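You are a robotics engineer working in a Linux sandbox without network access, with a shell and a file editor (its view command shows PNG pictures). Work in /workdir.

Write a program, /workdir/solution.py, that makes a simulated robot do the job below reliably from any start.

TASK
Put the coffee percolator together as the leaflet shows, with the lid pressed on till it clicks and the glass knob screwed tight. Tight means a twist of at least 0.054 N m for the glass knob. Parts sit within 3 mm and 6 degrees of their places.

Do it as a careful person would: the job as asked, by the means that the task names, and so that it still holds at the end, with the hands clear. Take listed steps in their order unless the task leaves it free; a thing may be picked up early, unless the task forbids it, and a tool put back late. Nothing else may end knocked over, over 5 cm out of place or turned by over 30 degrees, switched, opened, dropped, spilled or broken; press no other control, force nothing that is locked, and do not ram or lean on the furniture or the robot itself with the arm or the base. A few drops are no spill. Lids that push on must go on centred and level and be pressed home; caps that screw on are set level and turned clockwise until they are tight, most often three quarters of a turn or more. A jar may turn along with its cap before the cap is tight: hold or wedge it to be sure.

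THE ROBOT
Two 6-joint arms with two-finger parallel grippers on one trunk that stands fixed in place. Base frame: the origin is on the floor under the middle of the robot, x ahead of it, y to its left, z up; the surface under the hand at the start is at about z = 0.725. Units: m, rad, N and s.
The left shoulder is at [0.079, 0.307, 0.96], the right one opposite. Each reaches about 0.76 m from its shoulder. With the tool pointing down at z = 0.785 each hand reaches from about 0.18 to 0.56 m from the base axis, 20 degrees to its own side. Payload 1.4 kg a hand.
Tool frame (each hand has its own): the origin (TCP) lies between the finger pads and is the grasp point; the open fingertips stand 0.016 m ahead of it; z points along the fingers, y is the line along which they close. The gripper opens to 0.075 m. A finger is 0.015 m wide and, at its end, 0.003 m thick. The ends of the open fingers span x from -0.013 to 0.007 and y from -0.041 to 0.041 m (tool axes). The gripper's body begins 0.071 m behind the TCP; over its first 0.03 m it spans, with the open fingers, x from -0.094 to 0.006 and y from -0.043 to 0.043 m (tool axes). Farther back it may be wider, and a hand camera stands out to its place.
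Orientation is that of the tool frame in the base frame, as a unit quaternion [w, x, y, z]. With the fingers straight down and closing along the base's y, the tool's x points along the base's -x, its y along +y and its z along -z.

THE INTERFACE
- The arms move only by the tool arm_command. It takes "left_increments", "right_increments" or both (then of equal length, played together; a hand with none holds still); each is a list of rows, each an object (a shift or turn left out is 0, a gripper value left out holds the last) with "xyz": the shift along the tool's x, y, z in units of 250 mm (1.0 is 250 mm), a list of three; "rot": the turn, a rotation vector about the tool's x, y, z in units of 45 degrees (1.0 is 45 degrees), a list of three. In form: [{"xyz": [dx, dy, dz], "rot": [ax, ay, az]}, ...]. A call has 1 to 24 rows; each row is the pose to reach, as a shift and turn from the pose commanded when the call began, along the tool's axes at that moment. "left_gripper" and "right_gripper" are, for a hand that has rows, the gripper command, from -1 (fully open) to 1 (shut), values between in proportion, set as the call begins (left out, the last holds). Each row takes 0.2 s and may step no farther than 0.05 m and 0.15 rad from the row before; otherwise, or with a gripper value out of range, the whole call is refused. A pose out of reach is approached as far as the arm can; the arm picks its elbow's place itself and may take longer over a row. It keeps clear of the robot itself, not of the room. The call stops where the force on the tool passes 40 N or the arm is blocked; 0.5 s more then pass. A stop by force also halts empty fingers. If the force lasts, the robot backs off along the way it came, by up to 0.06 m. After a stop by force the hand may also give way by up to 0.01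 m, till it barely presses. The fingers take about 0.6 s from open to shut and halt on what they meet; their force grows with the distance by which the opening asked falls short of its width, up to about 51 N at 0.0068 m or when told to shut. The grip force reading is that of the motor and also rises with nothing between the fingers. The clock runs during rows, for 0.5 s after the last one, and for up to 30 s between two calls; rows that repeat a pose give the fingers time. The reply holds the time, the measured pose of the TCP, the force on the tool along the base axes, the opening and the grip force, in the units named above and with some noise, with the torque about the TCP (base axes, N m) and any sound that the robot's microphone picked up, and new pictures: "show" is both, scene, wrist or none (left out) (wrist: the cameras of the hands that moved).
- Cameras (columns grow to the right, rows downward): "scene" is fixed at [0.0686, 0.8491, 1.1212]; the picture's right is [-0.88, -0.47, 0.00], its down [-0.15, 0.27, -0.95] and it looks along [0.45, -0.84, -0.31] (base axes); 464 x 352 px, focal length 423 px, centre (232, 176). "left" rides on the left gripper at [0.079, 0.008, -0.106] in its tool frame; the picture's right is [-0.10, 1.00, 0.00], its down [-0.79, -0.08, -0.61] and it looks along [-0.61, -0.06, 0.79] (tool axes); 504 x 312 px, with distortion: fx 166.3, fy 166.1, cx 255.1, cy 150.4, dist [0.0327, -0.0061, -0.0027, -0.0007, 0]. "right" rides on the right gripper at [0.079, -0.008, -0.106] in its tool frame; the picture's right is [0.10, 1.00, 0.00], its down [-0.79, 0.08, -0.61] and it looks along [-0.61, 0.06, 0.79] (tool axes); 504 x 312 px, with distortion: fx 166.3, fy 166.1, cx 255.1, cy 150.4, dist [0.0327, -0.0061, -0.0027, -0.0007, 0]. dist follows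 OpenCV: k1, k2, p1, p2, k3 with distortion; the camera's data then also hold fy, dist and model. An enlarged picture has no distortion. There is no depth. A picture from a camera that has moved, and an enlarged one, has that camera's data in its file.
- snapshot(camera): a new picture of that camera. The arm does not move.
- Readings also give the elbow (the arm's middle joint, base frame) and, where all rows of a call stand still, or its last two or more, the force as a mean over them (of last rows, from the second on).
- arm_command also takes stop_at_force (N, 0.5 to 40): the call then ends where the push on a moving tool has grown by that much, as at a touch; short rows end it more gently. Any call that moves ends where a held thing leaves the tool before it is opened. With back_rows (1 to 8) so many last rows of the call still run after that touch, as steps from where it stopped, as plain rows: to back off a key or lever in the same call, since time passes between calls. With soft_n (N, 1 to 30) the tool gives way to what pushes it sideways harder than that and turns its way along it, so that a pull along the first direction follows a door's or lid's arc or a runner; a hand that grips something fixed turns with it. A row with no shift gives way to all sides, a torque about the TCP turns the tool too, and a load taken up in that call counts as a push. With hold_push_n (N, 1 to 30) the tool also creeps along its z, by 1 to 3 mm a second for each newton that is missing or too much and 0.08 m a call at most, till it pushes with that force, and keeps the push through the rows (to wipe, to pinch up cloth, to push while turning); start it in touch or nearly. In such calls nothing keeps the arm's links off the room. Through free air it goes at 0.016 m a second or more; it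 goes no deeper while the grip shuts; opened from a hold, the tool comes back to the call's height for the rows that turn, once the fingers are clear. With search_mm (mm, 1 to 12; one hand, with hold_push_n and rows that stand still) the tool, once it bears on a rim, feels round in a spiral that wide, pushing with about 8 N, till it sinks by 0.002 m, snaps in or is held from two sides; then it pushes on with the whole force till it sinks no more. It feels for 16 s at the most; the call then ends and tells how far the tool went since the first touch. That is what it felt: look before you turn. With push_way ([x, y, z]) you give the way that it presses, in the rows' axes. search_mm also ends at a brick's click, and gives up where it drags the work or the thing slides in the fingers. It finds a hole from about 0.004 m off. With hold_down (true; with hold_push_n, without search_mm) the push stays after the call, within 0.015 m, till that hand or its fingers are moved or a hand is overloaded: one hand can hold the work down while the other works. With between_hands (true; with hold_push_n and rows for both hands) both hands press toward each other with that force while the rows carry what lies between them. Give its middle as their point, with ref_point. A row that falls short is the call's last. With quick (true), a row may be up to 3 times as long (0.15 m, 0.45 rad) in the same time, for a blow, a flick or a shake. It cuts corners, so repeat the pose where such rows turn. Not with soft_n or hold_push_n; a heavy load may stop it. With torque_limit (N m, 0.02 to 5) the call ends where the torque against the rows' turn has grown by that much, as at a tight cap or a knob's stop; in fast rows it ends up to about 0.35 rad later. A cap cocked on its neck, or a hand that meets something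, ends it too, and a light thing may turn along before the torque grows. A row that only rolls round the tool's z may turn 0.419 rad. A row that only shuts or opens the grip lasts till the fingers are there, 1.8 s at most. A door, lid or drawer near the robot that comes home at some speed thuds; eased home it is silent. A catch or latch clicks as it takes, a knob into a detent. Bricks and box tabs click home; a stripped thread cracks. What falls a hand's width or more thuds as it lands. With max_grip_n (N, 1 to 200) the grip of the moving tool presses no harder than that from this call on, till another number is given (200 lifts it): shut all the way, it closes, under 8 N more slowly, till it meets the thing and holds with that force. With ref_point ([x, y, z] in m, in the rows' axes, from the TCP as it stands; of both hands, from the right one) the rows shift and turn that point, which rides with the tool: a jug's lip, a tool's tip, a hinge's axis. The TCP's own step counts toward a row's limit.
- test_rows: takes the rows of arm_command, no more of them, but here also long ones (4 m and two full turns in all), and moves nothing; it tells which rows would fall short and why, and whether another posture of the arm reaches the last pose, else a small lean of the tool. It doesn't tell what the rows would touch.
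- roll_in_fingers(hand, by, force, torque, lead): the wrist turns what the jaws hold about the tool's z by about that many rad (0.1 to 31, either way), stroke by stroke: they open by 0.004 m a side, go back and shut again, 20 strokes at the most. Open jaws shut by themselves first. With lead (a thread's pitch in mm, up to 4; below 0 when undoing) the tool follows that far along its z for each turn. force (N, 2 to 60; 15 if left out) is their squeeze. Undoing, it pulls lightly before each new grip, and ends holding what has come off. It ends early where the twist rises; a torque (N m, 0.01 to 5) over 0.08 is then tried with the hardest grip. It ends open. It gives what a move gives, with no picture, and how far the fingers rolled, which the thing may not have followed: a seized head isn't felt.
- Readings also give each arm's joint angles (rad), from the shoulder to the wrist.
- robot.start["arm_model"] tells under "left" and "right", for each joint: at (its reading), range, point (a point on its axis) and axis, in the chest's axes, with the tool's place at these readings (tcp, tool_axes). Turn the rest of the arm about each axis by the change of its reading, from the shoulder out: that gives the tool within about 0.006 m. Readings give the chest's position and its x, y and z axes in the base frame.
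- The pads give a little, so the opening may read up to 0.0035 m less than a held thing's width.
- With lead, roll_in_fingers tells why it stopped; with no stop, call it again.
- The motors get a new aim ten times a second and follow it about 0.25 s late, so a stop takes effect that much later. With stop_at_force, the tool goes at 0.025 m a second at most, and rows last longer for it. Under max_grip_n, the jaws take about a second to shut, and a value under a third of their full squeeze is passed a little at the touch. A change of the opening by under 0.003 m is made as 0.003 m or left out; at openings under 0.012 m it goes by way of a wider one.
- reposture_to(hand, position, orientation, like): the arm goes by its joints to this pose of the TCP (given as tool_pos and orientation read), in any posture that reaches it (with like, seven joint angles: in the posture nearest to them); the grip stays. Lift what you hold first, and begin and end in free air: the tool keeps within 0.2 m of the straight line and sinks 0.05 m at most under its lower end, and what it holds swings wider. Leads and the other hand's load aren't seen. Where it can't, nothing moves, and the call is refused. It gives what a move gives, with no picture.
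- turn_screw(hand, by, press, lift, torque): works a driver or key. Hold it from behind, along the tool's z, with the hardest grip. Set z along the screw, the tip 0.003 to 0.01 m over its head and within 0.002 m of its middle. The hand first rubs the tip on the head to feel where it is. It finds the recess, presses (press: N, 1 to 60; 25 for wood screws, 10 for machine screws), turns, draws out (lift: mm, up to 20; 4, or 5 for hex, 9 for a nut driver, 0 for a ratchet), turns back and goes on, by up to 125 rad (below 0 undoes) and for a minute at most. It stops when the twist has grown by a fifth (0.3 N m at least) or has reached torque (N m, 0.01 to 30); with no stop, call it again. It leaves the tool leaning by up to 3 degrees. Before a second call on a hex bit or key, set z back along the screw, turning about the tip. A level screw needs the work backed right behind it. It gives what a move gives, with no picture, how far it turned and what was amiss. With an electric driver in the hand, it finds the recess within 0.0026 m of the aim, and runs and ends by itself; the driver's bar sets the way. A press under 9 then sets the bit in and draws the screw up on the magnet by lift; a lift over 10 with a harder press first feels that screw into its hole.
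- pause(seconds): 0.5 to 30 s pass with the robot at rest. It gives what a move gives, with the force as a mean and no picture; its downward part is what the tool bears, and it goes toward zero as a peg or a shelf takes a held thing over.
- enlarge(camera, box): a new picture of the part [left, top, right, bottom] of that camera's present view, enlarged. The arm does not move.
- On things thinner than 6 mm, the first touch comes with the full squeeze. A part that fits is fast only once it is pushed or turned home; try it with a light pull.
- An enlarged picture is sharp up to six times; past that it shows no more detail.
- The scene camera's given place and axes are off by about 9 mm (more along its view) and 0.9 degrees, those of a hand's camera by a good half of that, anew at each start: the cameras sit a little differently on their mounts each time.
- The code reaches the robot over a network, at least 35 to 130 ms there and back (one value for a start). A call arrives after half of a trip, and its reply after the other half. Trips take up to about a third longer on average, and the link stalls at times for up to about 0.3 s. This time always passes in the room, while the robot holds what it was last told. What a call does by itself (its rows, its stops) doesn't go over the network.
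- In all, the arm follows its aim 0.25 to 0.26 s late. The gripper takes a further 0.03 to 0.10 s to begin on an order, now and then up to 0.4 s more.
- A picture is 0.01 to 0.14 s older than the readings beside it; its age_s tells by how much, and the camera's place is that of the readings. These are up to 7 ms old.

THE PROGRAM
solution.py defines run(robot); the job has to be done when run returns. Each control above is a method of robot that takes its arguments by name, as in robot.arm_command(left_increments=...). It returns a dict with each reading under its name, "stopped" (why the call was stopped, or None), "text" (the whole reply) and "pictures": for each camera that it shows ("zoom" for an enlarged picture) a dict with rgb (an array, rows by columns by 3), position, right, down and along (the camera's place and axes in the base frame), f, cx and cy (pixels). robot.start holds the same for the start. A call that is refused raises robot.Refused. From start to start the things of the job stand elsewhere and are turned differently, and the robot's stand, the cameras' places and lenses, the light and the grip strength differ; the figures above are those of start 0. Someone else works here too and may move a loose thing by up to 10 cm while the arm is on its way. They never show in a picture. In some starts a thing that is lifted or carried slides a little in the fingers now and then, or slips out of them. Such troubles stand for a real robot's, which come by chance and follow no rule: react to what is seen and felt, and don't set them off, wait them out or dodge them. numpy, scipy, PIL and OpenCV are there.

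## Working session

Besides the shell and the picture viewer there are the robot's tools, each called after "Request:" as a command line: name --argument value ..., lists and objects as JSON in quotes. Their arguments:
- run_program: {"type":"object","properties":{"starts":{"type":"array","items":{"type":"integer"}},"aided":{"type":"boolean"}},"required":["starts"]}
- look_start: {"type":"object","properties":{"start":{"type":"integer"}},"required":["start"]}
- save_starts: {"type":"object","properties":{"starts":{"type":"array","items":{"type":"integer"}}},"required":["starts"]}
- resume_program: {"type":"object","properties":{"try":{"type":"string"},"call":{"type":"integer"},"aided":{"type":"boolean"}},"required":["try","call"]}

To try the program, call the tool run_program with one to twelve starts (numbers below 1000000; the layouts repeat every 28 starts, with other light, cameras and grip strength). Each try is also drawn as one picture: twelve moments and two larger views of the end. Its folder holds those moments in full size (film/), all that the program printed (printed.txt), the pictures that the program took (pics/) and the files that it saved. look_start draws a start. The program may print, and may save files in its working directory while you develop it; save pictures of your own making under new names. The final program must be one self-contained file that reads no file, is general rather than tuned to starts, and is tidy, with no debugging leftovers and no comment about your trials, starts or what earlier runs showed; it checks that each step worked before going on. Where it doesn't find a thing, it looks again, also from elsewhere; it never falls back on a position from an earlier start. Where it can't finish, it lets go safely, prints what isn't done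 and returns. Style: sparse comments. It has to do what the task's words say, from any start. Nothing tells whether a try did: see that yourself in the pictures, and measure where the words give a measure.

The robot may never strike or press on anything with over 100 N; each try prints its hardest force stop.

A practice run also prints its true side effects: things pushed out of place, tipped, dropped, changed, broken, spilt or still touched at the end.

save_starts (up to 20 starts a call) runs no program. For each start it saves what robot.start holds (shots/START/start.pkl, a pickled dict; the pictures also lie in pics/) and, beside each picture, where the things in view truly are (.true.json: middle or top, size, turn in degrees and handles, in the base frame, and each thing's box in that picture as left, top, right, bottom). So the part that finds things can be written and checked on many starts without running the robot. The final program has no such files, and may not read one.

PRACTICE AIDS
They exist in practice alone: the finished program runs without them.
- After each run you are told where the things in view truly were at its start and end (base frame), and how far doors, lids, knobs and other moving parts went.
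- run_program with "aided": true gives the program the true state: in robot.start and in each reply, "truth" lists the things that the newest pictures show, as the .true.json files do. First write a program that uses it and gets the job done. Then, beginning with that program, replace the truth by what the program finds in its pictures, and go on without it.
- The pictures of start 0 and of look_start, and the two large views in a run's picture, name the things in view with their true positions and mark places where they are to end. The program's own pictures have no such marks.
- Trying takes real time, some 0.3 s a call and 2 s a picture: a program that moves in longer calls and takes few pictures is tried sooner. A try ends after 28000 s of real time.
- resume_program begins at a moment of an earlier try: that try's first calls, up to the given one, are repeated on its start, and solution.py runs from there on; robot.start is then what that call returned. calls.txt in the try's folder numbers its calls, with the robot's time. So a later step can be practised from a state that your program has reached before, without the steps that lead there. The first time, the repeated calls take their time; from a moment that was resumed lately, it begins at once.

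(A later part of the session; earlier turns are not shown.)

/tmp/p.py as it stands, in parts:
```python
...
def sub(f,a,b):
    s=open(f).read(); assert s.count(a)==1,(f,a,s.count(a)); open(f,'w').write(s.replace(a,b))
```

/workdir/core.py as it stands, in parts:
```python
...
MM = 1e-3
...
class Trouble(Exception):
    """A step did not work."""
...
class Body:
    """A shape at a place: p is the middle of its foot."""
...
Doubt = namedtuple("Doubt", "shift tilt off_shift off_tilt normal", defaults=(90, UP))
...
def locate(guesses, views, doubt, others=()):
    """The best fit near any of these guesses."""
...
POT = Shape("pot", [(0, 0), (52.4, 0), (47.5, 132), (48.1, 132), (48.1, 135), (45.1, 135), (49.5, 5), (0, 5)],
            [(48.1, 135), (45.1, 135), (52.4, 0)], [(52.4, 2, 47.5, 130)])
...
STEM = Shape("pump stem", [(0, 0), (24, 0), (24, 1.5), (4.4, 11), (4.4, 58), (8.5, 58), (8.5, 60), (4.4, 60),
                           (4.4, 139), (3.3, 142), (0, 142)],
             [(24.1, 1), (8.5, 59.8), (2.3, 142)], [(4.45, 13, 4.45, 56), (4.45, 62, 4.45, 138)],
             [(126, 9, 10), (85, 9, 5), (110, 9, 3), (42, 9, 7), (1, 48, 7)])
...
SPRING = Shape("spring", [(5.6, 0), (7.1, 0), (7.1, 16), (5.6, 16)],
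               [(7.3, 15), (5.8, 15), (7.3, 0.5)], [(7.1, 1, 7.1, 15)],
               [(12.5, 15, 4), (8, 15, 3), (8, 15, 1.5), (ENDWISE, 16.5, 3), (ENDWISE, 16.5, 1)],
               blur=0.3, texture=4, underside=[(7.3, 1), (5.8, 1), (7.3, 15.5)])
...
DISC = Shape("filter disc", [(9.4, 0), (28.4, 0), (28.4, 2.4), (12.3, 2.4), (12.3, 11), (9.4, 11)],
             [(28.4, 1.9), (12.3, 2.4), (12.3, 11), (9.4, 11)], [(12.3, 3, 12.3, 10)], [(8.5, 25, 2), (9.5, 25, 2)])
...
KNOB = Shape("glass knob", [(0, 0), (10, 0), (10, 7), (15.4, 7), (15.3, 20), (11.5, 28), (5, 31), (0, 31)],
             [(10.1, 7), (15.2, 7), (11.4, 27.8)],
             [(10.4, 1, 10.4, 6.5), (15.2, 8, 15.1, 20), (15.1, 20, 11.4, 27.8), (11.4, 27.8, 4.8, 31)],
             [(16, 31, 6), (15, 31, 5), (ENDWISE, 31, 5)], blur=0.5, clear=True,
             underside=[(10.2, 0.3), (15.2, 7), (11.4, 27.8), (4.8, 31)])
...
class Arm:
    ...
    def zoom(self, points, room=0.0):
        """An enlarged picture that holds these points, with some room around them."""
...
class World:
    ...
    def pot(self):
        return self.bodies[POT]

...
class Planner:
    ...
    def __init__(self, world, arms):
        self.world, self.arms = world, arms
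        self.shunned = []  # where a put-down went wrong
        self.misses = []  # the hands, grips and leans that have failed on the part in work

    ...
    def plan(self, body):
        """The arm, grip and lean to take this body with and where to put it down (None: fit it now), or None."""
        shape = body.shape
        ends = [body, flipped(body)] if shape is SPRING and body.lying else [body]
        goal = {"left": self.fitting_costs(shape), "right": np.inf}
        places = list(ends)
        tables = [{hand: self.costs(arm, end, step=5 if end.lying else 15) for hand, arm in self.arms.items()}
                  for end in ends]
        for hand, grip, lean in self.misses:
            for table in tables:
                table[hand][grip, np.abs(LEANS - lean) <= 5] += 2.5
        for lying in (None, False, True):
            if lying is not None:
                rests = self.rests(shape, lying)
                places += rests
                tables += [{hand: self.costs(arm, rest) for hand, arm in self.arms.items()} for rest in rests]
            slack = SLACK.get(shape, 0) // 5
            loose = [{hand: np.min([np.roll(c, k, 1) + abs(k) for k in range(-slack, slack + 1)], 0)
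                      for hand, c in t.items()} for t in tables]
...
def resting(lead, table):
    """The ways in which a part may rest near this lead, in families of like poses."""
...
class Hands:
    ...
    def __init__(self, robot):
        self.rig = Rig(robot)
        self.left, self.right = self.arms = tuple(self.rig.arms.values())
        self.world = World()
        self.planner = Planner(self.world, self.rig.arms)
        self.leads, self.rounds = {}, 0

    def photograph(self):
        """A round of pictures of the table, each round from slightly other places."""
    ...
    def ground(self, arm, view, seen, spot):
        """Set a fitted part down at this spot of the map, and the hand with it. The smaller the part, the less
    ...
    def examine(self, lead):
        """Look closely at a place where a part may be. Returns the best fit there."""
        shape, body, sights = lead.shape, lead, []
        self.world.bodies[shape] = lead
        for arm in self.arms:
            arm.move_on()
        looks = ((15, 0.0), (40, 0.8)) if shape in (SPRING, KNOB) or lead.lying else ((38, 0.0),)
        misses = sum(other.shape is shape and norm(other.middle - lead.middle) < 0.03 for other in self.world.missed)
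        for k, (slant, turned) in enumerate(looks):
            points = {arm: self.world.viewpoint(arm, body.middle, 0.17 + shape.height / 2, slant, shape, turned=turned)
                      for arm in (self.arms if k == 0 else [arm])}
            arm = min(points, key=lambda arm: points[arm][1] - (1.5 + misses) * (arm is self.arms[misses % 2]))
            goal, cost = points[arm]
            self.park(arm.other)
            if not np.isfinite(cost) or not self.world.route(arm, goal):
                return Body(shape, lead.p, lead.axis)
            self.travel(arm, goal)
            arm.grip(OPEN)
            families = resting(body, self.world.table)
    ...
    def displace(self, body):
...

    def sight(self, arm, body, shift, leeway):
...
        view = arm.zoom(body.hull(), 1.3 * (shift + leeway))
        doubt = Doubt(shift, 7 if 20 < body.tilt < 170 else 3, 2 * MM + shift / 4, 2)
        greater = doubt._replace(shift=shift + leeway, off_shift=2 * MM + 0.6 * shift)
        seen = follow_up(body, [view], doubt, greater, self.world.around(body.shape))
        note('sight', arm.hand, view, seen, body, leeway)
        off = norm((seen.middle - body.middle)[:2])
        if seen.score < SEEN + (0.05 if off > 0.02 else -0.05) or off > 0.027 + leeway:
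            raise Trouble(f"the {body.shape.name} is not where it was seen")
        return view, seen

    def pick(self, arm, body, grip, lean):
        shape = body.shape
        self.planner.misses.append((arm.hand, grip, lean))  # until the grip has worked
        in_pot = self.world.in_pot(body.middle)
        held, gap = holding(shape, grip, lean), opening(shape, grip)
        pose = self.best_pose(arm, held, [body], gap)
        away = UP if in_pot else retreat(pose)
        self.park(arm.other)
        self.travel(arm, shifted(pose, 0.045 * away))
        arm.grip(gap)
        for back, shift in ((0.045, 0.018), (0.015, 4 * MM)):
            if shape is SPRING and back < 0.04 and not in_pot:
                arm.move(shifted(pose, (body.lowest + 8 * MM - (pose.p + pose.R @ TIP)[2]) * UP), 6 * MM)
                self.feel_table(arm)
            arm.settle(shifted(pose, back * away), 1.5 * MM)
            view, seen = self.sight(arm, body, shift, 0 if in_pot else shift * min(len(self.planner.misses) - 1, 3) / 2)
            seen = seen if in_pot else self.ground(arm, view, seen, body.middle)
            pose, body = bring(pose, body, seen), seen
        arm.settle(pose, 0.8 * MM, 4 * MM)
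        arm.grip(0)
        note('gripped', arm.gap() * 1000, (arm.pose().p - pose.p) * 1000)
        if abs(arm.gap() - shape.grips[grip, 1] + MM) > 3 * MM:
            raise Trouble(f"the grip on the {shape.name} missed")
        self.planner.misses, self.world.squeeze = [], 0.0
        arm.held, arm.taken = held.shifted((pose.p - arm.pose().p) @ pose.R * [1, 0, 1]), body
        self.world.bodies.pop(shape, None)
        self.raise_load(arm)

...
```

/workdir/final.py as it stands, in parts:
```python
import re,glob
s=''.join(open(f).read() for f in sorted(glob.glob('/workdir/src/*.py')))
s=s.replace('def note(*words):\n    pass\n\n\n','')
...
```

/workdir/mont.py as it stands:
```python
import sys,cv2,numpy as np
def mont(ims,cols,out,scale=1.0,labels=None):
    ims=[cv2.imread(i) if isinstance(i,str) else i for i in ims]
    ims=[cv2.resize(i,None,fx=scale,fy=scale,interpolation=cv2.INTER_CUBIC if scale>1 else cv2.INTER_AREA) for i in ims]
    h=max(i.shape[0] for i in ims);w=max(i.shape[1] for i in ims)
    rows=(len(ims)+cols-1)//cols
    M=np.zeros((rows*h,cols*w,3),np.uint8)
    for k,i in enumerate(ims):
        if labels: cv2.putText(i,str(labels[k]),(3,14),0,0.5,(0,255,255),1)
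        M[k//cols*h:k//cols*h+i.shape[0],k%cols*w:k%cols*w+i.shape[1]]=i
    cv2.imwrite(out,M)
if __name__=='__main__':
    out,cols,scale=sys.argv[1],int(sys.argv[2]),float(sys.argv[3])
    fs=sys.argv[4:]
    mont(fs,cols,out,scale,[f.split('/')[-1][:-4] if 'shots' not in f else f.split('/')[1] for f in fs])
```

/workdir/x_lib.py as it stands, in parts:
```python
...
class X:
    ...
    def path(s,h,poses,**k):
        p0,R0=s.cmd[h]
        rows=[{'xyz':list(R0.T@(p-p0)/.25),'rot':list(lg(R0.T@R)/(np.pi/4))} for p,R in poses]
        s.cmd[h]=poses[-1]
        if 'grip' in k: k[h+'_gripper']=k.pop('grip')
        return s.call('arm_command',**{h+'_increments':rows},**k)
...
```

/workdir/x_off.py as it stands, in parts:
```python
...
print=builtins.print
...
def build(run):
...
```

```bash
cd /workdir; for s in 17 20 22 23; do echo == $s; cut -c1-150 runs/040_start$s/notes.txt | grep -v "align\|calibration"; done; grep -i "trouble" runs/03[0-2]*/notes.txt | sed 's/.*TROUBLE//' | sort | uniq -c | sort -rn
```

```text
== 17
[38 123s] #1 stock pot [0.456 0.119] basket [0.31  0.354] lid [ 0.428 -0.104] disc [ 0.248 -0.108] plate [0.424 0.454] stem [0.55  0.365] knob [ 0.518
[42 152s] #2 examine right knob sc 0.62 d [-1.2 -2.   0.4] da 0.3 tilt 0.3 [0.62 0.4  0.31 0.35 0.47 0.39]
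[45 162s] #3 examine right knob sc 0.68 d [-4.3 -8.   2.9] da 0.3 tilt 0.3 [0.68 0.35 0.41 0.42 0.38 0.4 ]
[45 162s] offset [ 6. -6.  0.] 10.000001
[45 163s] plan right 0 10 (array([0.336, 0.016, 0.725]), array([0., 0., 1.]))
[48 171s] #4 sight right knob sc 0.67 d [ 0.7  1.4 -0.4] da 0.6 tilt 0.6 0.0
[50 174s] #5 sight right knob sc 0.68 d [-1.1 -0.1 -1.3] da 0.3 tilt 0.3 0.0
[53 179s] gripped 30.3 [ 0.0677 -0.0962 -0.6113]
[55 183s] #6 held right knob sc 0.65 d [ 0.1 -0.3 -0.9] da 0.1 tilt 0.3
[57 188s] #7 held right knob sc 0.68 d [ 0.3  0.2 -0.3] da 0.1 tilt 0.3
[59 195s] press 2 None [0.3366 0.0154 0.7544] [-2.4, -1.9, 4.6] None
[59 195s] put down [2.1369 0.5485 2.9526]
[65 210s] #8 examine left knob sc 0.62 d [ 2.8  8.7 -0.8] da 1.3 tilt 1.3 [0.62 0.39 0.42 0.35 0.48 0.52]
[68 221s] #9 examine left knob sc 0.69 d [5.9 8.3 0.2] da 0.4 tilt 0.4 [0.69 0.41 0.41 0.53 0.41 0.49]
[68 221s] offset [0. 0. 0.] -66.0
[68 221s] plan left 0 20 None
[71 229s] #10 sight left knob sc 0.71 d [-2.4  0.3 -1.5] da 1.2 tilt 1.2 0.0
[73 231s] #11 sight left knob sc 0.73 d [ 0.1  0.2 -0.8] da 1.0 tilt 1.0 0.0
[75 234s] gripped 30.7 [-0.1916 -0.2449 -0.4172]
[77 238s] #12 held left knob sc 0.70 d [ 0.3  0.1 -0.3] da 0.3 tilt 0.5
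== 20
[38 123s] #1 stock pot [0.455 0.095] basket [0.286 0.308] lid [ 0.512 -0.238] disc [ 0.22 -0.04] plate [0.504 0.45 ] stem [0.444 0.351] knob [ 0.274 -
[43 151s] #2 examine left disc sc 0.77 d [ 2.8 -2.6  4.1] da 9.5 tilt 9.5 [0.77]
[43 151s] offset [-2.  6.  0.] -25.975197
[43 152s] plan left 0 -25 (array([0.288, 0.032, 0.725]), array([0., 0., 1.]))
[47 165s] #3 sight left disc sc 0.86 d [-0.9  2.   1.1] da 1.0 tilt 9.8 0.0
[49 167s] #4 sight left disc sc 0.85 d [ 0.4 -0.5  0.9] da 1.0 tilt 10.8 0.0
[54 173s] gripped 23.8 [-0.0331 -0.3152  0.0123]
[56 176s] #5 held left disc sc 0.82 d [-0.4 -0.1 -0.1] da 2.8 tilt 8.6
[58 182s] #6 held left disc sc 0.87 d [ 0.1 -0.   0.4] da 0.2 tilt 1.4
[60 190s] press 2 None [0.2859 0.0281 0.7452] [-0.1, -0.4, 5.3] None
[61 193s] press 2 None [0.286  0.0293 0.7454] [0.4, -0.9, 4.4] None
[61 193s] put down [-0.3328  3.4756 -0.3575]
[66 203s] #7 examine left disc sc 0.87 d [-2.   0.5 -3.2] da 1.0 tilt 1.0 [0.87]
[66 203s] offset [0. 0. 0.] -73.969
[66 203s] plan left 0 20 None
[70 208s] #8 sight left disc sc 0.86 d [-0.5  1.2  0.1] da 0.1 tilt 1.0 0.0
[72 210s] #9 sight left disc sc 0.71 d [ 1.2 -1.3 -0.3] da 0.1 tilt 1.1 0.0
[78 215s] gripped 23.8 [0.0434 0.2889 0.073 ]
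[80 218s] #10 held left disc sc 0.72 d [ 0.1 -0.1  0.1] da 0.2 tilt 0.9
== 22
[38 124s] #1 stock pot [0.383 0.096] basket [0.402 0.29 ] lid [ 0.52  -0.108] disc [ 0.544 -0.228] plate [0.524 0.386] stem [0.543 0.274] knob [ 0.416
[42 147s] #2 examine right spring sc 0.73 d [-3.   3.6 -0.8] da 3.1 tilt 3.1 [0.73 0.44]
[45 152s] #3 examine right spring sc 0.83 d [-2.5  2.8 -0.9] da 2.2 tilt 2.2 [0.83 0.72]
[45 152s] offset [-2. -2.  0.] -23.968998
[45 153s] plan left 0 20 None
[50 164s] #4 sight left spring sc 0.82 d [ -2.7 -14.2  -4.5] da 1.5 tilt 1.5 0.0
[52 170s] press 2 None [ 0.259  -0.1656  0.736 ] [1.4, -1.6, 3.7] None
[53 172s] press 2 None [ 0.2589 -0.1656  0.7359] [0.2, -0.3, 5.5] None
[53 172s] felt -5.8391
[56 175s] #5 sight left spring sc 0.87 d [ 4.6 -3.1  1.8] da 2.1 tilt 2.1 0.0
[61 181s] gripped 13.8 [-0.121  -0.3293 -0.1779]
[63 184s] #6 held left spring sc 0.90 d [-2.   0.5  0.7] da 3.0 tilt 2.9
== 23
[38 128s] #1 stock pot [0.368 0.143] basket [0.258 0.428] lid [ 0.304 -0.078] disc [ 0.43  -0.154] plate [0.446 0.474] stem [0.51  0.256] t99 knob [ 0
[42 158s] #2 examine left stem sc 0.74 d [ 2.4 -7.4 -8.8] da 3.0 tilt 97.2 [0.26 0.74]
[45 169s] #3 examine left stem sc 0.75 d [ 4.2 -9.5 -6.1] da 2.8 tilt 96.9 [0.36 0.75]
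[45 169s] offset [0. 0. 0.] -103.1814
[45 171s] plan left 2 65 (array([0.496, 0.032, 0.725]), array([0., 0., 1.]))
[49 185s] #4 sight left stem sc 0.86 d [-0.8  3.   0.7] da 2.0 tilt 98.7 0.0
[51 187s] #5 sight left stem sc 0.88 d [0.  1.6 0.1] da 0.4 tilt 98.9 0.0
[53 191s] gripped 7.6 [0.2417 0.3783 0.8848]
[55 194s] #6 held left stem sc 0.87 d [0.1 0.5 0.2] da 0.1 tilt 99.0
[58 207s] #7 held left stem sc 0.90 d [-0.1 -0.1 -0. ] da 0.3 tilt 0.3
[60 213s] press 2 None [0.4883 0.0287 0.8319] [-0.2, 0.7, 3.5] None
[61 217s] press 2 None [0.4886 0.0284 0.8318] [-1.7, 1.0, 4.2] None
[61 217s] put down [ 4.7074 -3.8997 -9.2151]
[66 230s] #8 examine left stem sc 0.87 d [  8.4  -0.4 -10. ] da 0.7 tilt 0.7 [0.87 0.22]
[66 230s] offset [6. 2. 0.] -42.000004
[66 231s] plan left 0 20 None
[69 239s] #9 sight left stem sc 0.87 d [-0.4  0.4  1.1] da 0.1 tilt 0.7 0.0
[71 242s] #10 sight left stem sc 0.89 d [ 0.1 -0.2 -0.6] da 0.1 tilt 0.7 0.0
[73 245s] gripped 7.8 [ 0.0731 -0.4489  0.4198]
[75 248s] #11 held left stem sc 0.86 d [ 0.3 -0.1  0.3] da 0.1 tilt 0.8
      7  the spring is not where it was seen
      6  the grip on the spring missed
      4  the lid is not where it was seen
      2  stopped in row 5 (left hand): the held thing left the tool; the commanded pose is now the measured one
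      2  no grip on the spring
      1  there is no free pose for the spring
      1  the glass knob is not where it was seen
      1  stopped in row 9 (right hand): the held thing left the tool; the commanded pose is now the measured one
      1  stopped in row 6 (left hand): the held thing left the tool; the commanded pose is now the measured one
      1  no clear way for the hand
```

```bash
cd /workdir; export OMP_NUM_THREADS=1; cat > /tmp/e4.py <<'E'
import sys,os,re; sys.path.insert(0,'/tmp'); os.chdir('/workdir/src')
from p import sub
sub('g_hands.py','''    def sight(self, arm, body, shift, leeway):
        """Fit a part again from close by. A small offset is the hand's own; so is a greater one that comes again."""
''','''    def sight(self, arm, body, shift):
        """Fit a part again from close by. A small offset is the hand's own; so is a greater one that comes again."""
        leeway = shift * min(self.strays, 3) / 2
''')
sub('g_hands.py','''off > 0.027 + leeway:
''','''off > 0.027 + leeway:
            self.strays += 1
''')
sub('g_hands.py','''        self.planner.misses.append((arm.hand, grip, lean))  # until the grip has worked
''','''        self.planner.misses += [(shape, arm.hand, grip, lean)] * (self.strays > 1)
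''')
sub('g_hands.py',"self.sight(arm, body, shift, 0 if in_pot else shift * min(len(self.planner.misses) - 1, 3) / 2)","self.sight(arm, body, shift)")
sub('g_hands.py','''            raise Trouble(f"the grip on the {shape.name} missed")
        self.planner.misses, self.world.squeeze = [], 0.0
''','''            self.planner.misses.append((shape, arm.hand, grip, lean))
            raise Trouble(f"the grip on the {shape.name} missed")
        self.planner.misses, self.world.squeeze, self.strays = [], 0.0, 0
''')
sub('g_hands.py',"        self.leads, self.rounds = {}, 0\n","        self.leads, self.rounds = {}, 0\n        self.strays = 0  # how often since the last good grip a part was not where the hand came for it\n")
sub('e_world.py','''        for hand, grip, lean in self.misses:
            for table in tables:
''','''        for missed, hand, grip, lean in self.misses:
            for table in tables * (missed is shape):
''')
sub('e_world.py',"# the hands, grips and leans that have failed on the part in work","# the parts, hands, grips and leans that have failed since the last good grip")
sub('g_hands.py',"""        for k, (slant, turned) in enumerate(looks):
""","""        for k, (slant, turned) in enumerate(looks):
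            turned += 0.6 * np.sin(2.2 * misses)
""")
E
python3 /tmp/e4.py; ./build.sh; cat > x_o7.py <<'E'
from x_off import *
for run,shape,ex,si in (('038_start17',KNOB,507,512),('038_start22',SPRING,144,150)):
    J=build(run); W=J.world; J.strays=0
    v=zoom(J,run,ex,'right'); d=v.R@np.r_[(v.size/2-v.centre)/v.f,1]; c=v.p+d*(.74-v.p[2])/d[2]
    if shape is KNOB: W.bodies={POT:W.pot}
    b=locate(resting(Body(shape,c),W.table)[0],[v],Doubt(.017,7,4*MM,2)); b=J.ground(J.right,v,b,b.middle)
    J.left.zoom=lambda *a:zoom(J,run,si,'left',.045 if shape is KNOB else .029)
    for k in range(4):
        J.strays=k
        try: s=J.sight(J.left,b,.018)[1]; print(run,k,round(s.score,2),(s.middle-b.middle)*1000)
        except Trouble as t: print(run,k,t)
J=build('038_start20'); W=J.world; J.planner.misses=[(SPRING,'left',4,20),(DISC,'left',0,20)]
d,k=W.bodies[DISC],W.bodies[KNOB]
J.leads[DISC]=[Body(DISC,k.p),d]; W.bodies[KNOB]=Body(KNOB,d.p); J.leads[KNOB]=[W.bodies[KNOB],Body(KNOB,[.5,-.3,.725])]
J.displace(d); print(W.bodies[KNOB].p,k.p,[l.p for l in J.leads[KNOB]]); print(J.planner.plan(d)[2:4])
E
timeout 100 python3 x_o7.py; python3 final.py; awk 'length>120' solution.py; python3 -m pyflakes solution.py 2>&1 | head; diff v/solution_038.py solution.py; cp solution.py v/solution_041.py; cp core.py v/core_041.py
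```

```text
038_start17 0 the glass knob is not where it was seen
038_start17 1 0.69 [-13.5207 -26.8986  -1.9859]
038_start17 2 0.69 [-13.5207 -26.8986  -1.9859]
038_start17 3 0.69 [-13.5207 -26.8986  -1.9859]
038_start22 0 0.8 [-20.5747 -11.2915  -2.288 ]
038_start22 1 0.8 [-20.5747 -11.2915  -2.288 ]
038_start22 2 0.8 [-20.5747 -11.2915  -2.288 ]
038_start22 3 0.8 [-20.5747 -11.2915  -2.288 ]
[ 0.274 -0.208  0.733] [ 0.274 -0.208  0.733] [array([ 0.274, -0.208,  0.733]), array([ 0.5  , -0.3  ,  0.725])]
(np.int64(0), np.int64(-10))
2132 lines
python3.13: No module named pyflakes
691a692
> STEM_BASE = Shape("base", STEM.section / MM, STEM.circles[:1] / MM)
714a716
> SURE = 0.62  # the score that ends the search
1149c1151
<     def viewpoint(self, arm, point, distance, slant, but=None, ahead=(10, 16, 22), turned=0.0):
---
>     def viewpoint(self, arm, point, distance, slant, but, ahead=(10, 16, 22), turned=0.0):
1158a1161
>         cost += 2000 * np.maximum(but.radius + 8 * MM - off_robot(sight).min(1), 0)
1212c1215
<         self.misses = []  # the hands, grips and leans that have missed the part in work
---
>         self.misses = []  # the parts, hands, grips and leans that have failed since the last good grip
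1270,1271c1273,1274
<         for hand, grip, lean in self.misses:
<             for table in tables:
---
>         for missed, hand, grip, lean in self.misses:
>             for table in tables * (missed is shape):
1380c1383
<     """A map of clutter, and for each size a map of spots that are greyer, lighter or darker than their ground."""
---
>     """Maps of clutter and of gleams, and for each size one of spots greyer, lighter or darker than their ground."""
1387,1388c1390,1392
<         odd, grey = tones - log_tones(cv2.medianBlur(rgb, 31)), tones.mean(2)
<         layers = [np.minimum(np.ptp(odd, axis=2) + 0.3 * np.abs(odd.mean(2)), 0.2)]
---
>         sharp, ground, grey = log_tones(rgb), log_tones(cv2.medianBlur(rgb, 31)), tones.mean(2)
>         gleams = np.clip([np.ptp(ground, axis=2) - np.ptp(sharp, axis=2), (sharp - ground)[..., 2]], 0, 0.3).sum(0)
>         layers = [np.minimum(np.ptp(tones - ground, axis=2) + 0.3 * np.abs(grey - ground.mean(2)), 0.2), gleams]
1409c1413
<     clutter, stem, knob, spring = spots(grid, views, [(4, 20), (3, 16), (1.5, 10)])
---
>     clutter, gleams, stem, knob, spring = spots(grid, views, [(4, 20), (3, 16), (1.5, 10)])
1415c1419
<             STEM: rings(low, 24 * cells) + 2 * stem, KNOB: knob, SPRING: spring + coils(grid, enlarged)}
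---
>             STEM: rings(low, 24 * cells) + 2 * stem + 1.2 * gleams, KNOB: knob, SPRING: spring + coils(grid, enlarged)}
1430a1435,1443
> def fit_resting(family, views, doubt, others):
>     """The best fit among these poses. Any pair of lines looks like a stem's rod, so its base must show as well."""
>     body = locate(family, views, doubt, others)
>     if body.shape is STEM and body.lying:
>         base = refine(Body(STEM_BASE, body.p, body.axis), views, Doubt(MM, 1, MM), 1.5 * MM, others)
>         body.score *= np.clip(base.score / 0.65, 0.5, 1)
>     return body
> 
> 
1466,1467c1479,1480
<             bodies = [locate(sum(resting(body, table), []), best_views(views, body.p, 2), Doubt(0.012, 3, 2 * MM),
<                              world.around(shape)) for body in bodies]
---
>             bodies = [fit_resting(sum(resting(body, table), []), best_views(views, body.p, 2),
>                                   Doubt(0.014, 3, 2 * MM), world.around(shape)) for body in bodies]
1489a1503
>         self.strays = 0  # how often since the last good grip a part was not where the hand came for it
1596a1611
>             turned += 0.6 * np.sin(2.2 * misses)
1609c1624
<             fits = [locate(family, [view], doubt, self.world.around(shape)) for family in families]
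---
>             fits = [fit_resting(family, [view], doubt, self.world.around(shape)) for family in families]
1627c1642
<             if fits[-1].score > (0.55 if shape is KNOB else 0.62):
---
>             if fits[-1].score > SURE - 0.07 * (shape is KNOB):
1633,1635c1648,1649
<         if shape is SPRING and norm((body.middle - self.world.bodies[KNOB].middle)[:2]) < 0.02:
<             self.leads[KNOB].pop(0)
<             self.world.bodies[KNOB] = self.leads[KNOB][0]
---
>         if body.score > SURE or shape is SPRING:
>             self.displace(body)
1637a1652,1673
>     def displace(self, body):
>         """Another part that was thought to be where this one is found most likely lies where this one was sought."""
>         for other in self.world.around(body.shape):
>             shape, reach = other.shape, max(body.shape.radius, other.shape.radius, 0.02)
>             if shape not in (POT, *self.world.fitted) and norm((other.middle - body.middle)[:2]) < reach:
>                 leads = [Body(shape, self.leads[body.shape][0].p), *self.leads[shape]]
>                 self.leads[shape] = [lead for lead in leads if norm((lead.middle - body.middle)[:2]) > reach] or leads
>                 self.world.bodies[shape] = self.leads[shape][0]
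> 
>     def sight(self, arm, body, shift):
>         """Fit a part again from close by. A small offset is the hand's own; so is a greater one that comes again."""
>         leeway = shift * min(self.strays, 3) / 2
>         view = arm.zoom(body.hull(), 1.3 * (shift + leeway))
>         doubt = Doubt(shift, 7 if 20 < body.tilt < 170 else 3, 2 * MM + shift / 4, 2)
>         greater = doubt._replace(shift=shift + leeway, off_shift=2 * MM + 0.6 * shift)
>         seen = follow_up(body, [view], doubt, greater, self.world.around(body.shape))
>         off = norm((seen.middle - body.middle)[:2])
>         if seen.score < SEEN + (0.05 if off > 0.02 else -0.05) or off > 0.027 + leeway:
>             self.strays += 1
>             raise Trouble(f"the {body.shape.name} is not where it was seen")
>         return view, seen
> 
1639a1676
>         self.planner.misses += [(shape, arm.hand, grip, lean)] * (self.strays > 1)
1652,1657c1689
<             view = arm.zoom(body.hull(), 1.3 * shift)
<             doubt = Doubt(shift, 7 if 20 < body.tilt < 170 else 3, 2 * MM + shift / 4, 2)
<             greater = doubt._replace(off_shift=2 * MM + 0.6 * shift)
<             seen = follow_up(body, [view], doubt, greater, self.world.around(shape))
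<             if seen.score < SEEN - 0.05 or norm((seen.middle - body.middle)[:2]) > 0.02:
<                 raise Trouble(f"the {shape.name} is not where it was seen")
---
>             view, seen = self.sight(arm, body, shift)
1663c1695
<             self.planner.misses.append((arm.hand, grip, lean))
---
>             self.planner.misses.append((shape, arm.hand, grip, lean))
1665c1697
<         self.planner.misses, self.world.squeeze = [], 0.0
---
>         self.planner.misses, self.world.squeeze, self.strays = [], 0.0, 0
```

Request:
run_program --starts '[24,25,26,27]'

```text
start 24: the program ran to its end; ended at 843 s after 556 calls; force stops 0; side effects: none; picture: runs/041_start24/film.png
truly, at the start (base frame, m): percolator pot middle [0.567, 0.142, 0.792], turned -15.0 degrees; pump stem middle [0.512, 0.351, 0.804], turned 32.0 degrees; basket spring middle [0.446, -0.006, 0.741], turned -14.0 degrees; grounds basket middle [0.631, 0.505, 0.753], turned -167.0 degrees; filter disc middle [0.641, -0.155, 0.738], turned 79.0 degrees; spreader plate middle [0.415, 0.367, 0.742], turned -58.0 degrees; percolator lid middle [0.523, -0.173, 0.749], turned -157.0 degrees; glass knob middle [0.401, -0.171, 0.748], turned -52.0 degrees; teal prep board middle [0.527, -0.09, 0.729], turned -80.0 degrees; blue prep board middle [0.55, 0.416, 0.729], turned -76.0 degrees
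truly, at the end (base frame, m): percolator pot middle [0.57, 0.142, 0.792], turned -25.0 degrees; pump stem middle [0.567, 0.143, 0.8], turned 5.0 degrees; grounds basket middle [0.568, 0.143, 0.826], turned 137.0 degrees; spreader plate middle [0.567, 0.143, 0.849], turned -91.0 degrees; percolator lid middle [0.567, 0.143, 0.87], turned -124.0 degrees; glass knob middle [0.567, 0.143, 0.895], turned -17.0 degrees; blue prep board middle [0.55, 0.416, 0.729], turned -76.0 degrees; yellow beaker middle [0.635, -0.35, 0.769], turned -90.0 degrees; yellow beaker lid middle [0.625, -0.455, 0.735], turned -90.0 degrees; teal prep board middle [0.527, -0.09, 0.729], turned -80.0 degrees
The pump stem is in its place.
The spring is in its place.
The basket is in its place.
The filter disc is in its place.
The spreader plate is in its place.
The lid is in its place.
The percolator is put together: the lid is pressed home and the knob is tight.

start 25: the program ran to its end; ended at 763 s after 506 calls; force stops 0; side effects: none; picture: runs/041_start25/film.png
truly, at the start (base frame, m): percolator pot middle [0.383, 0.226, 0.792], turned 138.0 degrees; pump stem middle [0.584, 0.444, 0.804], turned 29.0 degrees; basket spring middle [0.394, -0.016, 0.741], turned -144.0 degrees; grounds basket middle [0.295, 0.447, 0.751], turned -2.0 degrees; filter disc middle [0.384, -0.159, 0.738], turned -119.0 degrees; spreader plate middle [0.494, 0.413, 0.742], turned -172.0 degrees; percolator lid middle [0.551, -0.031, 0.749], turned 36.0 degrees; glass knob middle [0.319, 0.033, 0.748], turned 16.0 degrees; teal prep board middle [0.423, -0.052, 0.729], turned -83.0 degrees; yellow beaker middle [0.535, -0.3, 0.769], turned -90.0 degrees
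truly, at the end (base frame, m): percolator pot middle [0.383, 0.224, 0.792], turned 128.0 degrees; pump stem middle [0.383, 0.221, 0.8], turned -2.0 degrees; grounds basket middle [0.384, 0.222, 0.826], turned -101.0 degrees; spreader plate middle [0.384, 0.222, 0.849], turned 158.0 degrees; percolator lid middle [0.385, 0.222, 0.87], turned 45.0 degrees; glass knob middle [0.385, 0.222, 0.895], turned 35.0 degrees; blue prep board middle [0.457, 0.476, 0.729], turned -91.0 degrees; yellow beaker middle [0.535, -0.3, 0.769], turned -90.0 degrees; yellow beaker lid middle [0.525, -0.405, 0.735], turned -90.0 degrees; green beaker lid middle [0.525, -0.5, 0.735], turned -90.0 degrees; teal prep board middle [0.423, -0.052, 0.729], turned -83.0 degrees; green beaker middle [0.63, -0.255, 0.769], turned -90.0 degrees
The pump stem is in its place.
The spring is in its place.
The basket is in its place.
The filter disc is in its place.
The spreader plate is in its place.
The lid is in its place.
The percolator is put together: the lid is pressed home and the knob is tight.

start 26: the program ran to its end; ended at 1061 s after 641 calls; force stops 0; side effects: none; picture: runs/041_start26/film.png
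truly, at the start (base frame, m): percolator pot middle [0.548, 0.109, 0.792], turned 79.0 degrees; pump stem middle [0.707, 0.263, 0.739], turned -96.0 degrees; basket spring middle [0.612, -0.108, 0.741], turned 113.0 degrees; grounds basket middle [0.356, 0.346, 0.753], turned 143.0 degrees; filter disc middle [0.405, -0.18, 0.738], turned 180.0 degrees; spreader plate middle [0.547, 0.434, 0.742], turned 153.0 degrees; percolator lid middle [0.51, -0.127, 0.749], turned -170.0 degrees; glass knob middle [0.56, -0.207, 0.748], turned 40.0 degrees; teal prep board middle [0.48, -0.172, 0.729], turned -80.0 degrees; blue prep board middle [0.463, 0.346, 0.729], turned -92.0 degrees; yellow beaker middle [0.585, -0.4, 0.769], turned -90.0 degrees
truly, at the end (base frame, m): percolator pot middle [0.51, 0.102, 0.792], turned 116.0 degrees; pump stem middle [0.512, 0.1, 0.8], turned -80.0 degrees; grounds basket middle [0.512, 0.1, 0.826], turned 94.0 degrees; spreader plate middle [0.512, 0.1, 0.849], turned 91.0 degrees; percolator lid middle [0.511, 0.1, 0.87], turned -153.0 degrees; glass knob middle [0.511, 0.1, 0.895], turned 76.0 degrees; blue prep board middle [0.463, 0.346, 0.729], turned -92.0 degrees; teal prep board middle [0.48, -0.172, 0.729], turned -80.0 degrees; yellow beaker middle [0.585, -0.4, 0.769], turned -90.0 degrees; yellow beaker lid middle [0.575, -0.505, 0.735], turned -90.0 degrees; green beaker middle [0.68, -0.355, 0.769], turned -90.0 degrees
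The pump stem is in its place.
The spring is in its place.
The basket is in its place.
The filter disc is in its place.
The spreader plate is in its place.
The lid is in its place.
The percolator is put together: the lid is pressed home and the knob is tight.

start 27: the program ran to its end; ended at 870 s after 564 calls; force stops 0; side effects: none; picture: runs/041_start27/film.png
truly, at the start (base frame, m): percolator pot middle [0.554, 0.159, 0.792], turned -9.0 degrees; pump stem middle [0.586, 0.331, 0.804], turned -3.0 degrees; basket spring middle [0.398, -0.083, 0.741], turned -146.0 degrees; grounds basket middle [0.318, 0.369, 0.753], turned -164.0 degrees; filter disc middle [0.391, -0.163, 0.738], turned -95.0 degrees; spreader plate middle [0.425, 0.499, 0.742], turned 140.0 degrees; percolator lid middle [0.551, -0.02, 0.749], turned 126.0 degrees; glass knob middle [0.325, -0.036, 0.74], turned 59.0 degrees; teal prep board middle [0.531, -0.118, 0.729], turned -87.0 degrees; blue prep board middle [0.452, 0.407, 0.729], turned -90.0 degrees; yellow beaker middle [0.585, -0.35, 0.769], turned -90.0 degrees
truly, at the end (base frame, m): percolator pot middle [0.555, 0.157, 0.792], turned -20.0 degrees; pump stem middle [0.553, 0.159, 0.8], turned -30.0 degrees; grounds basket middle [0.552, 0.159, 0.826], turned 124.0 degrees; spreader plate middle [0.553, 0.159, 0.849], turned 87.0 degrees; percolator lid middle [0.552, 0.158, 0.87], turned 130.0 degrees; glass knob middle [0.552, 0.158, 0.895], turned -141.0 degrees; blue prep board middle [0.452, 0.407, 0.729], turned -90.0 degrees; yellow beaker middle [0.585, -0.35, 0.769], turned -90.0 degrees; yellow beaker lid middle [0.575, -0.455, 0.735], turned -90.0 degrees; teal prep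 board middle [0.531, -0.118, 0.729], turned -87.0 degrees; green beaker lid middle [0.575, -0.55, 0.735], turned -90.0 degrees; green beaker middle [0.68, -0.305, 0.769], turned -90.0 degrees
The pump stem is in its place.
The spring is in its place.
The basket is in its place.
The filter disc is in its place.
The spreader plate is in its place.
The lid is in its place.
The percolator is put together: the lid is pressed home and the knob is tight.
```

```bash
cd /workdir; ls runs/041_start26/film; python3 mont.py /tmp/a.png 4 0.8 runs/041_start26/film/*.png;  ls runs/041_start26/pics/*.png | sed 's/.*\///; s/.png//' | awk -F_ '{printf "%s%s ", $1, substr($2,1,1)}'
```

```text
00_0s.png
01_38s.png
02_90s.png
03_147s.png
04_191s.png
05_271s.png
06_341s.png
07_480s.png
08_593s.png
09_815s.png
10_954s.png
11_1061s.png
000l 000r 000s 003z 007z 012z 016z 020l 021r 023l 024r 027l 028r 030l 031r 033l 034r 037l 038r 040l 041r 044l 045r 052z 056z 060z 064z 068z 070z 075z 078z 089z 093z 097z 099z 109z 113z 122z 126z 128z 134z 137z 140z 141z 142z 153z 164z 173z 181z 185z 186z 187z 188z 193z 196z 199z 206z 210z 214z 224z 227z 230z 236z 241z 243z 247z 248z 249z 252z 253z 258z 259z 277z 278z 279z 280z 285z 288z 290z 294z 296z 300z 301z 302z 305z 306z 311z 312z 316z 317z 331z 332z 333z 334z 338z 342z 344z 350z 352z 355z 356z 357z 360z 361z 366z 367z 372z 373z 386z 387z 388z 389z 394z 399z 401z 407z 409z 413z 414z 415z 418z 419z 423z 424z 433z 434z 435z 436z 441z 446z 448z 453z 455z 465z 469z 472z 477z 479z 483z 484z 485z 488z 489z 494z 495z 498z 499z 509z 512z 515z 517z 521z 523z 533z 536z 539z 541z 545z 547z 551z 552z 553z 557z 558z 563z 564z 571z 572z 578z 579z 582z 583z 588z 598z 607z 615z 622z 632z 639z 647z 654z 662z 672z 678z 
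```

View /tmp/a.png

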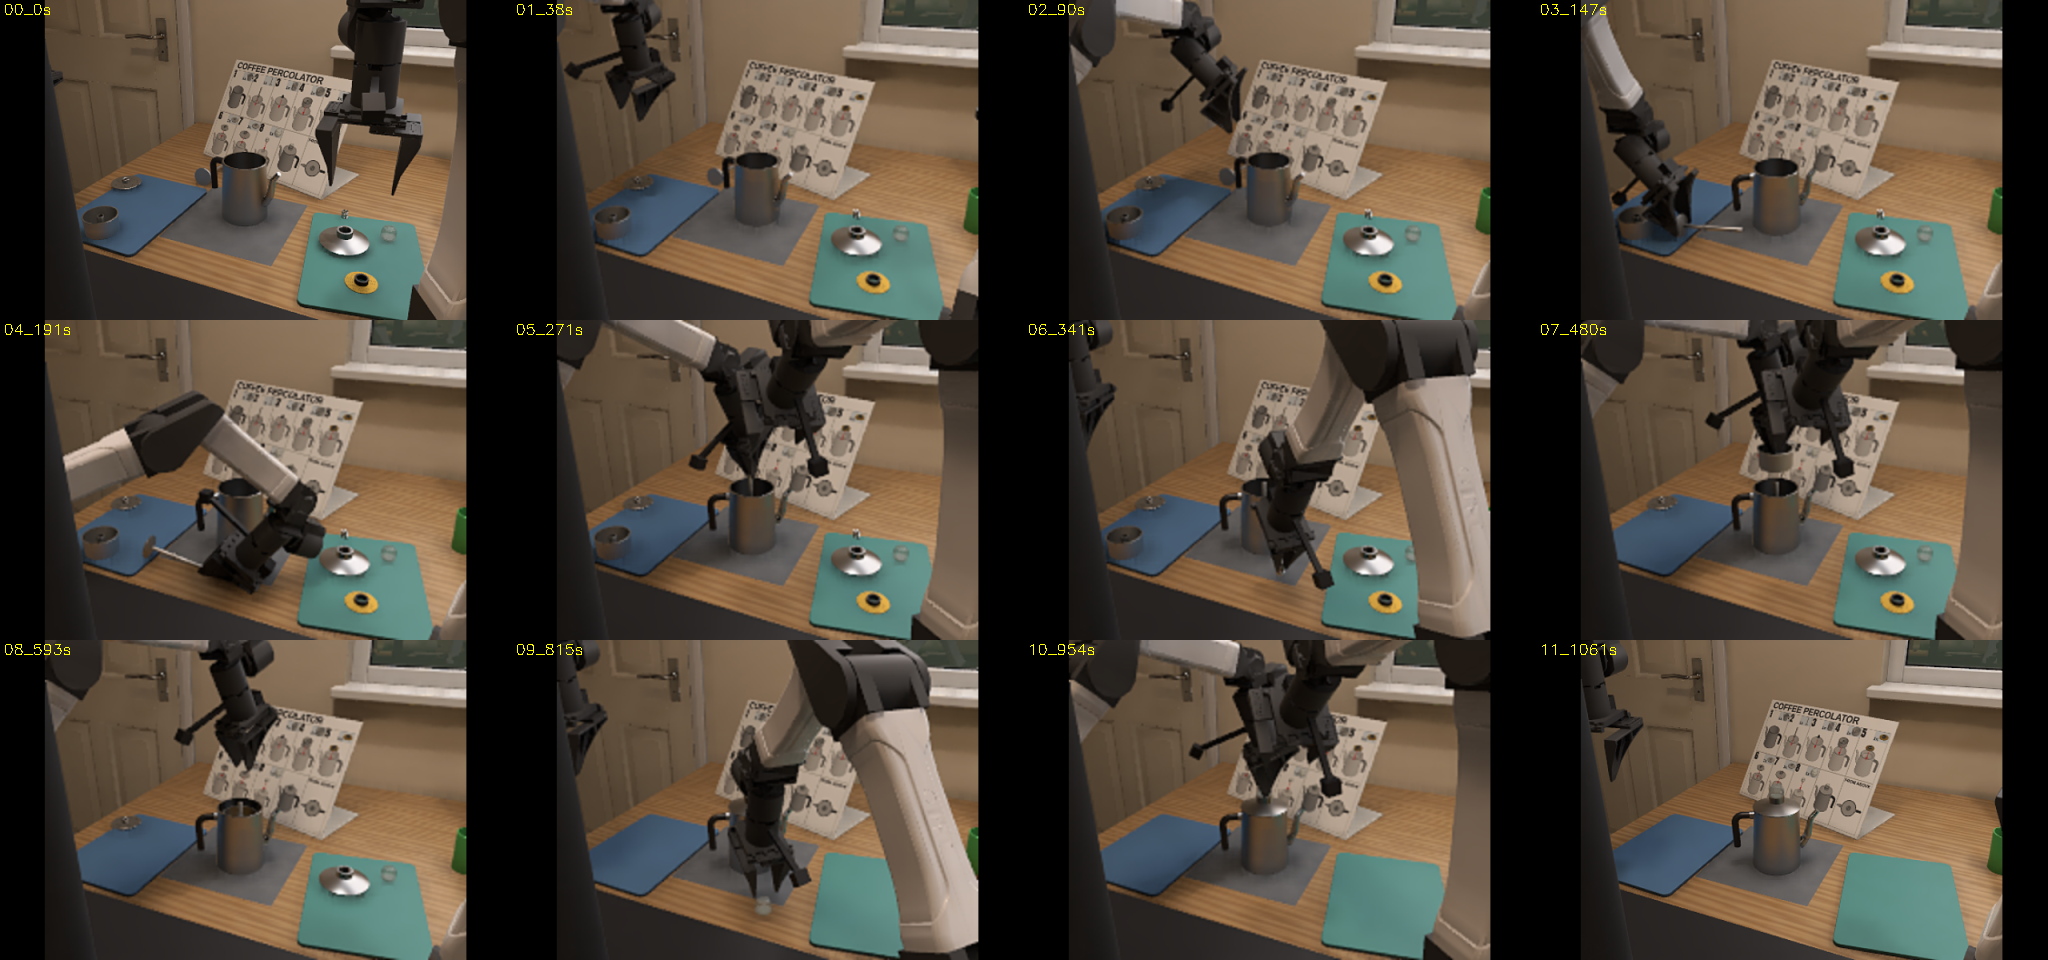

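Request:
save_starts --starts '[26]'

```text
shots/26: start.pkl, pics/000_scene.true.json, pics/000_right.true.json, pics/000_left.true.json
```

```bash
cd /workdir; export OMP_NUM_THREADS=1; python3 mont.py /tmp/a.png 4 0.7 $(for n in 052 056 060 064 068 070 075 078 089 093 134 137; do ls runs/041_start26/pics/${n}_*.png; done); sed -n 40,80p runs/041_start26/calls.txt | tr '\n' ';'; cat > x_o8.py <<'E'
from x_off import *
run='041_start26'; J=build(run); W=J.world
print(W.pot.p,W.fittings[3],np.degrees(np.arctan2(W.fittings[3][1],W.fittings[3][0])),[(b.p.round(3),b.axis.round(2),round(b.score,2)) for b in J.leads[STEM][:3]])
for n in (52,56,60,64,68,70,75,78,89): v=zoom(J,run,n,'left'); print(n,v.tool.p.round(3),v.tool.R[:,2].round(2),v.tool.R[:,0].round(2))
E
timeout 100 python3 x_o8.py
```

```text
40 81.7 s arm_command;41 82.7 s arm_command;42 84.5 s arm_command;43 84.6 s enlarge;44 90.4 s arm_command;45 92.2 s arm_command;46 92.3 s enlarge;47 99.7 s arm_command;48 101.5 s arm_command;49 101.6 s enlarge;50 106.5 s arm_command;51 108.3 s arm_command;52 108.4 s enlarge;53 121.9 s arm_command;54 123.9 s arm_command;55 124.0 s enlarge;56 126.2 s arm_command;57 126.3 s enlarge;58 128.1 s arm_command;59 130.1 s arm_command;60 131.9 s arm_command;61 132.2 s enlarge;62 138.0 s arm_command;63 138.1 s enlarge;64 139.8 s arm_command;65 144.4 s arm_command;66 147.4 s arm_command;67 150.4 s arm_command;68 152.8 s arm_command;69 154.4 s arm_command;70 158.3 s arm_command;71 160.3 s arm_command;72 160.4 s enlarge;73 166.8 s arm_command;74 168.6 s arm_command;75 168.7 s enlarge;76 181.1 s arm_command;77 183.2 s arm_command;78 183.3 s enlarge;79 185.4 s arm_command;80 185.5 s enlarge;mount 0.7340077130700048
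mount 0.76834395500672
misfit 0.0016716125776433622
[array([-0. , -0.1, -0.2, -1.8,  0.5, -1. ]), array([-0. , -0.3, -0.2, -0.4, -1. , -2.4])]
[array([-1.3, -0.1, -0.2, -1.8,  0.5, -1. ,  2.1,  1.4,  3.4]), array([ 1.3, -0.3, -0.2, -0.4, -1. , -2.4,  2.1,  1.4,  3.4])]
[0.5405 0.0981 0.725 ] [0.0151 0.0857 0.085  0.013 ] 80.0 [(array([0.6  , 0.139, 0.749]), array([ 0.1 , -0.99, -0.14]), np.float64(0.73)), (array([0.63 , 0.25 , 0.743]), array([ 0.99, -0.04, -0.14]), np.float64(0.7)), (array([0.314, 0.442, 0.756]), array([ 1.  , -0.03, -0.06]), np.float64(0.27))]
52 [0.579 0.111 0.867] [ 0.3  -0.57 -0.76] [-0.34  0.68 -0.65]
56 [0.57  0.194 0.918] [ 0.16 -0.69 -0.71] [-0.15  0.69 -0.7 ]
60 [0.657 0.243 0.866] [ 0.58 -0.05 -0.81] [-0.81  0.06 -0.58]
64 [0.655 0.248 0.849] [ 0.64 -0.05 -0.76] [-0.76  0.05 -0.65]
68 [0.627 0.256 0.785] [ 0.48 -0.02 -0.88] [-0.88  0.03 -0.48]
70 [0.636 0.253 0.755] [ 0.46 -0.01 -0.89] [-0.89  0.03 -0.46]
75 [0.63  0.252 0.776] [ 0.45 -0.02 -0.89] [-0.89  0.03 -0.45]
78 [0.384 0.263 0.81 ] [ 0.03 -0.7  -0.71] [-0.02  0.71 -0.7 ]
89 [0.4   0.162 0.884] [ 0.17 -0.07 -0.98] [-0.91  0.36 -0.18]
```

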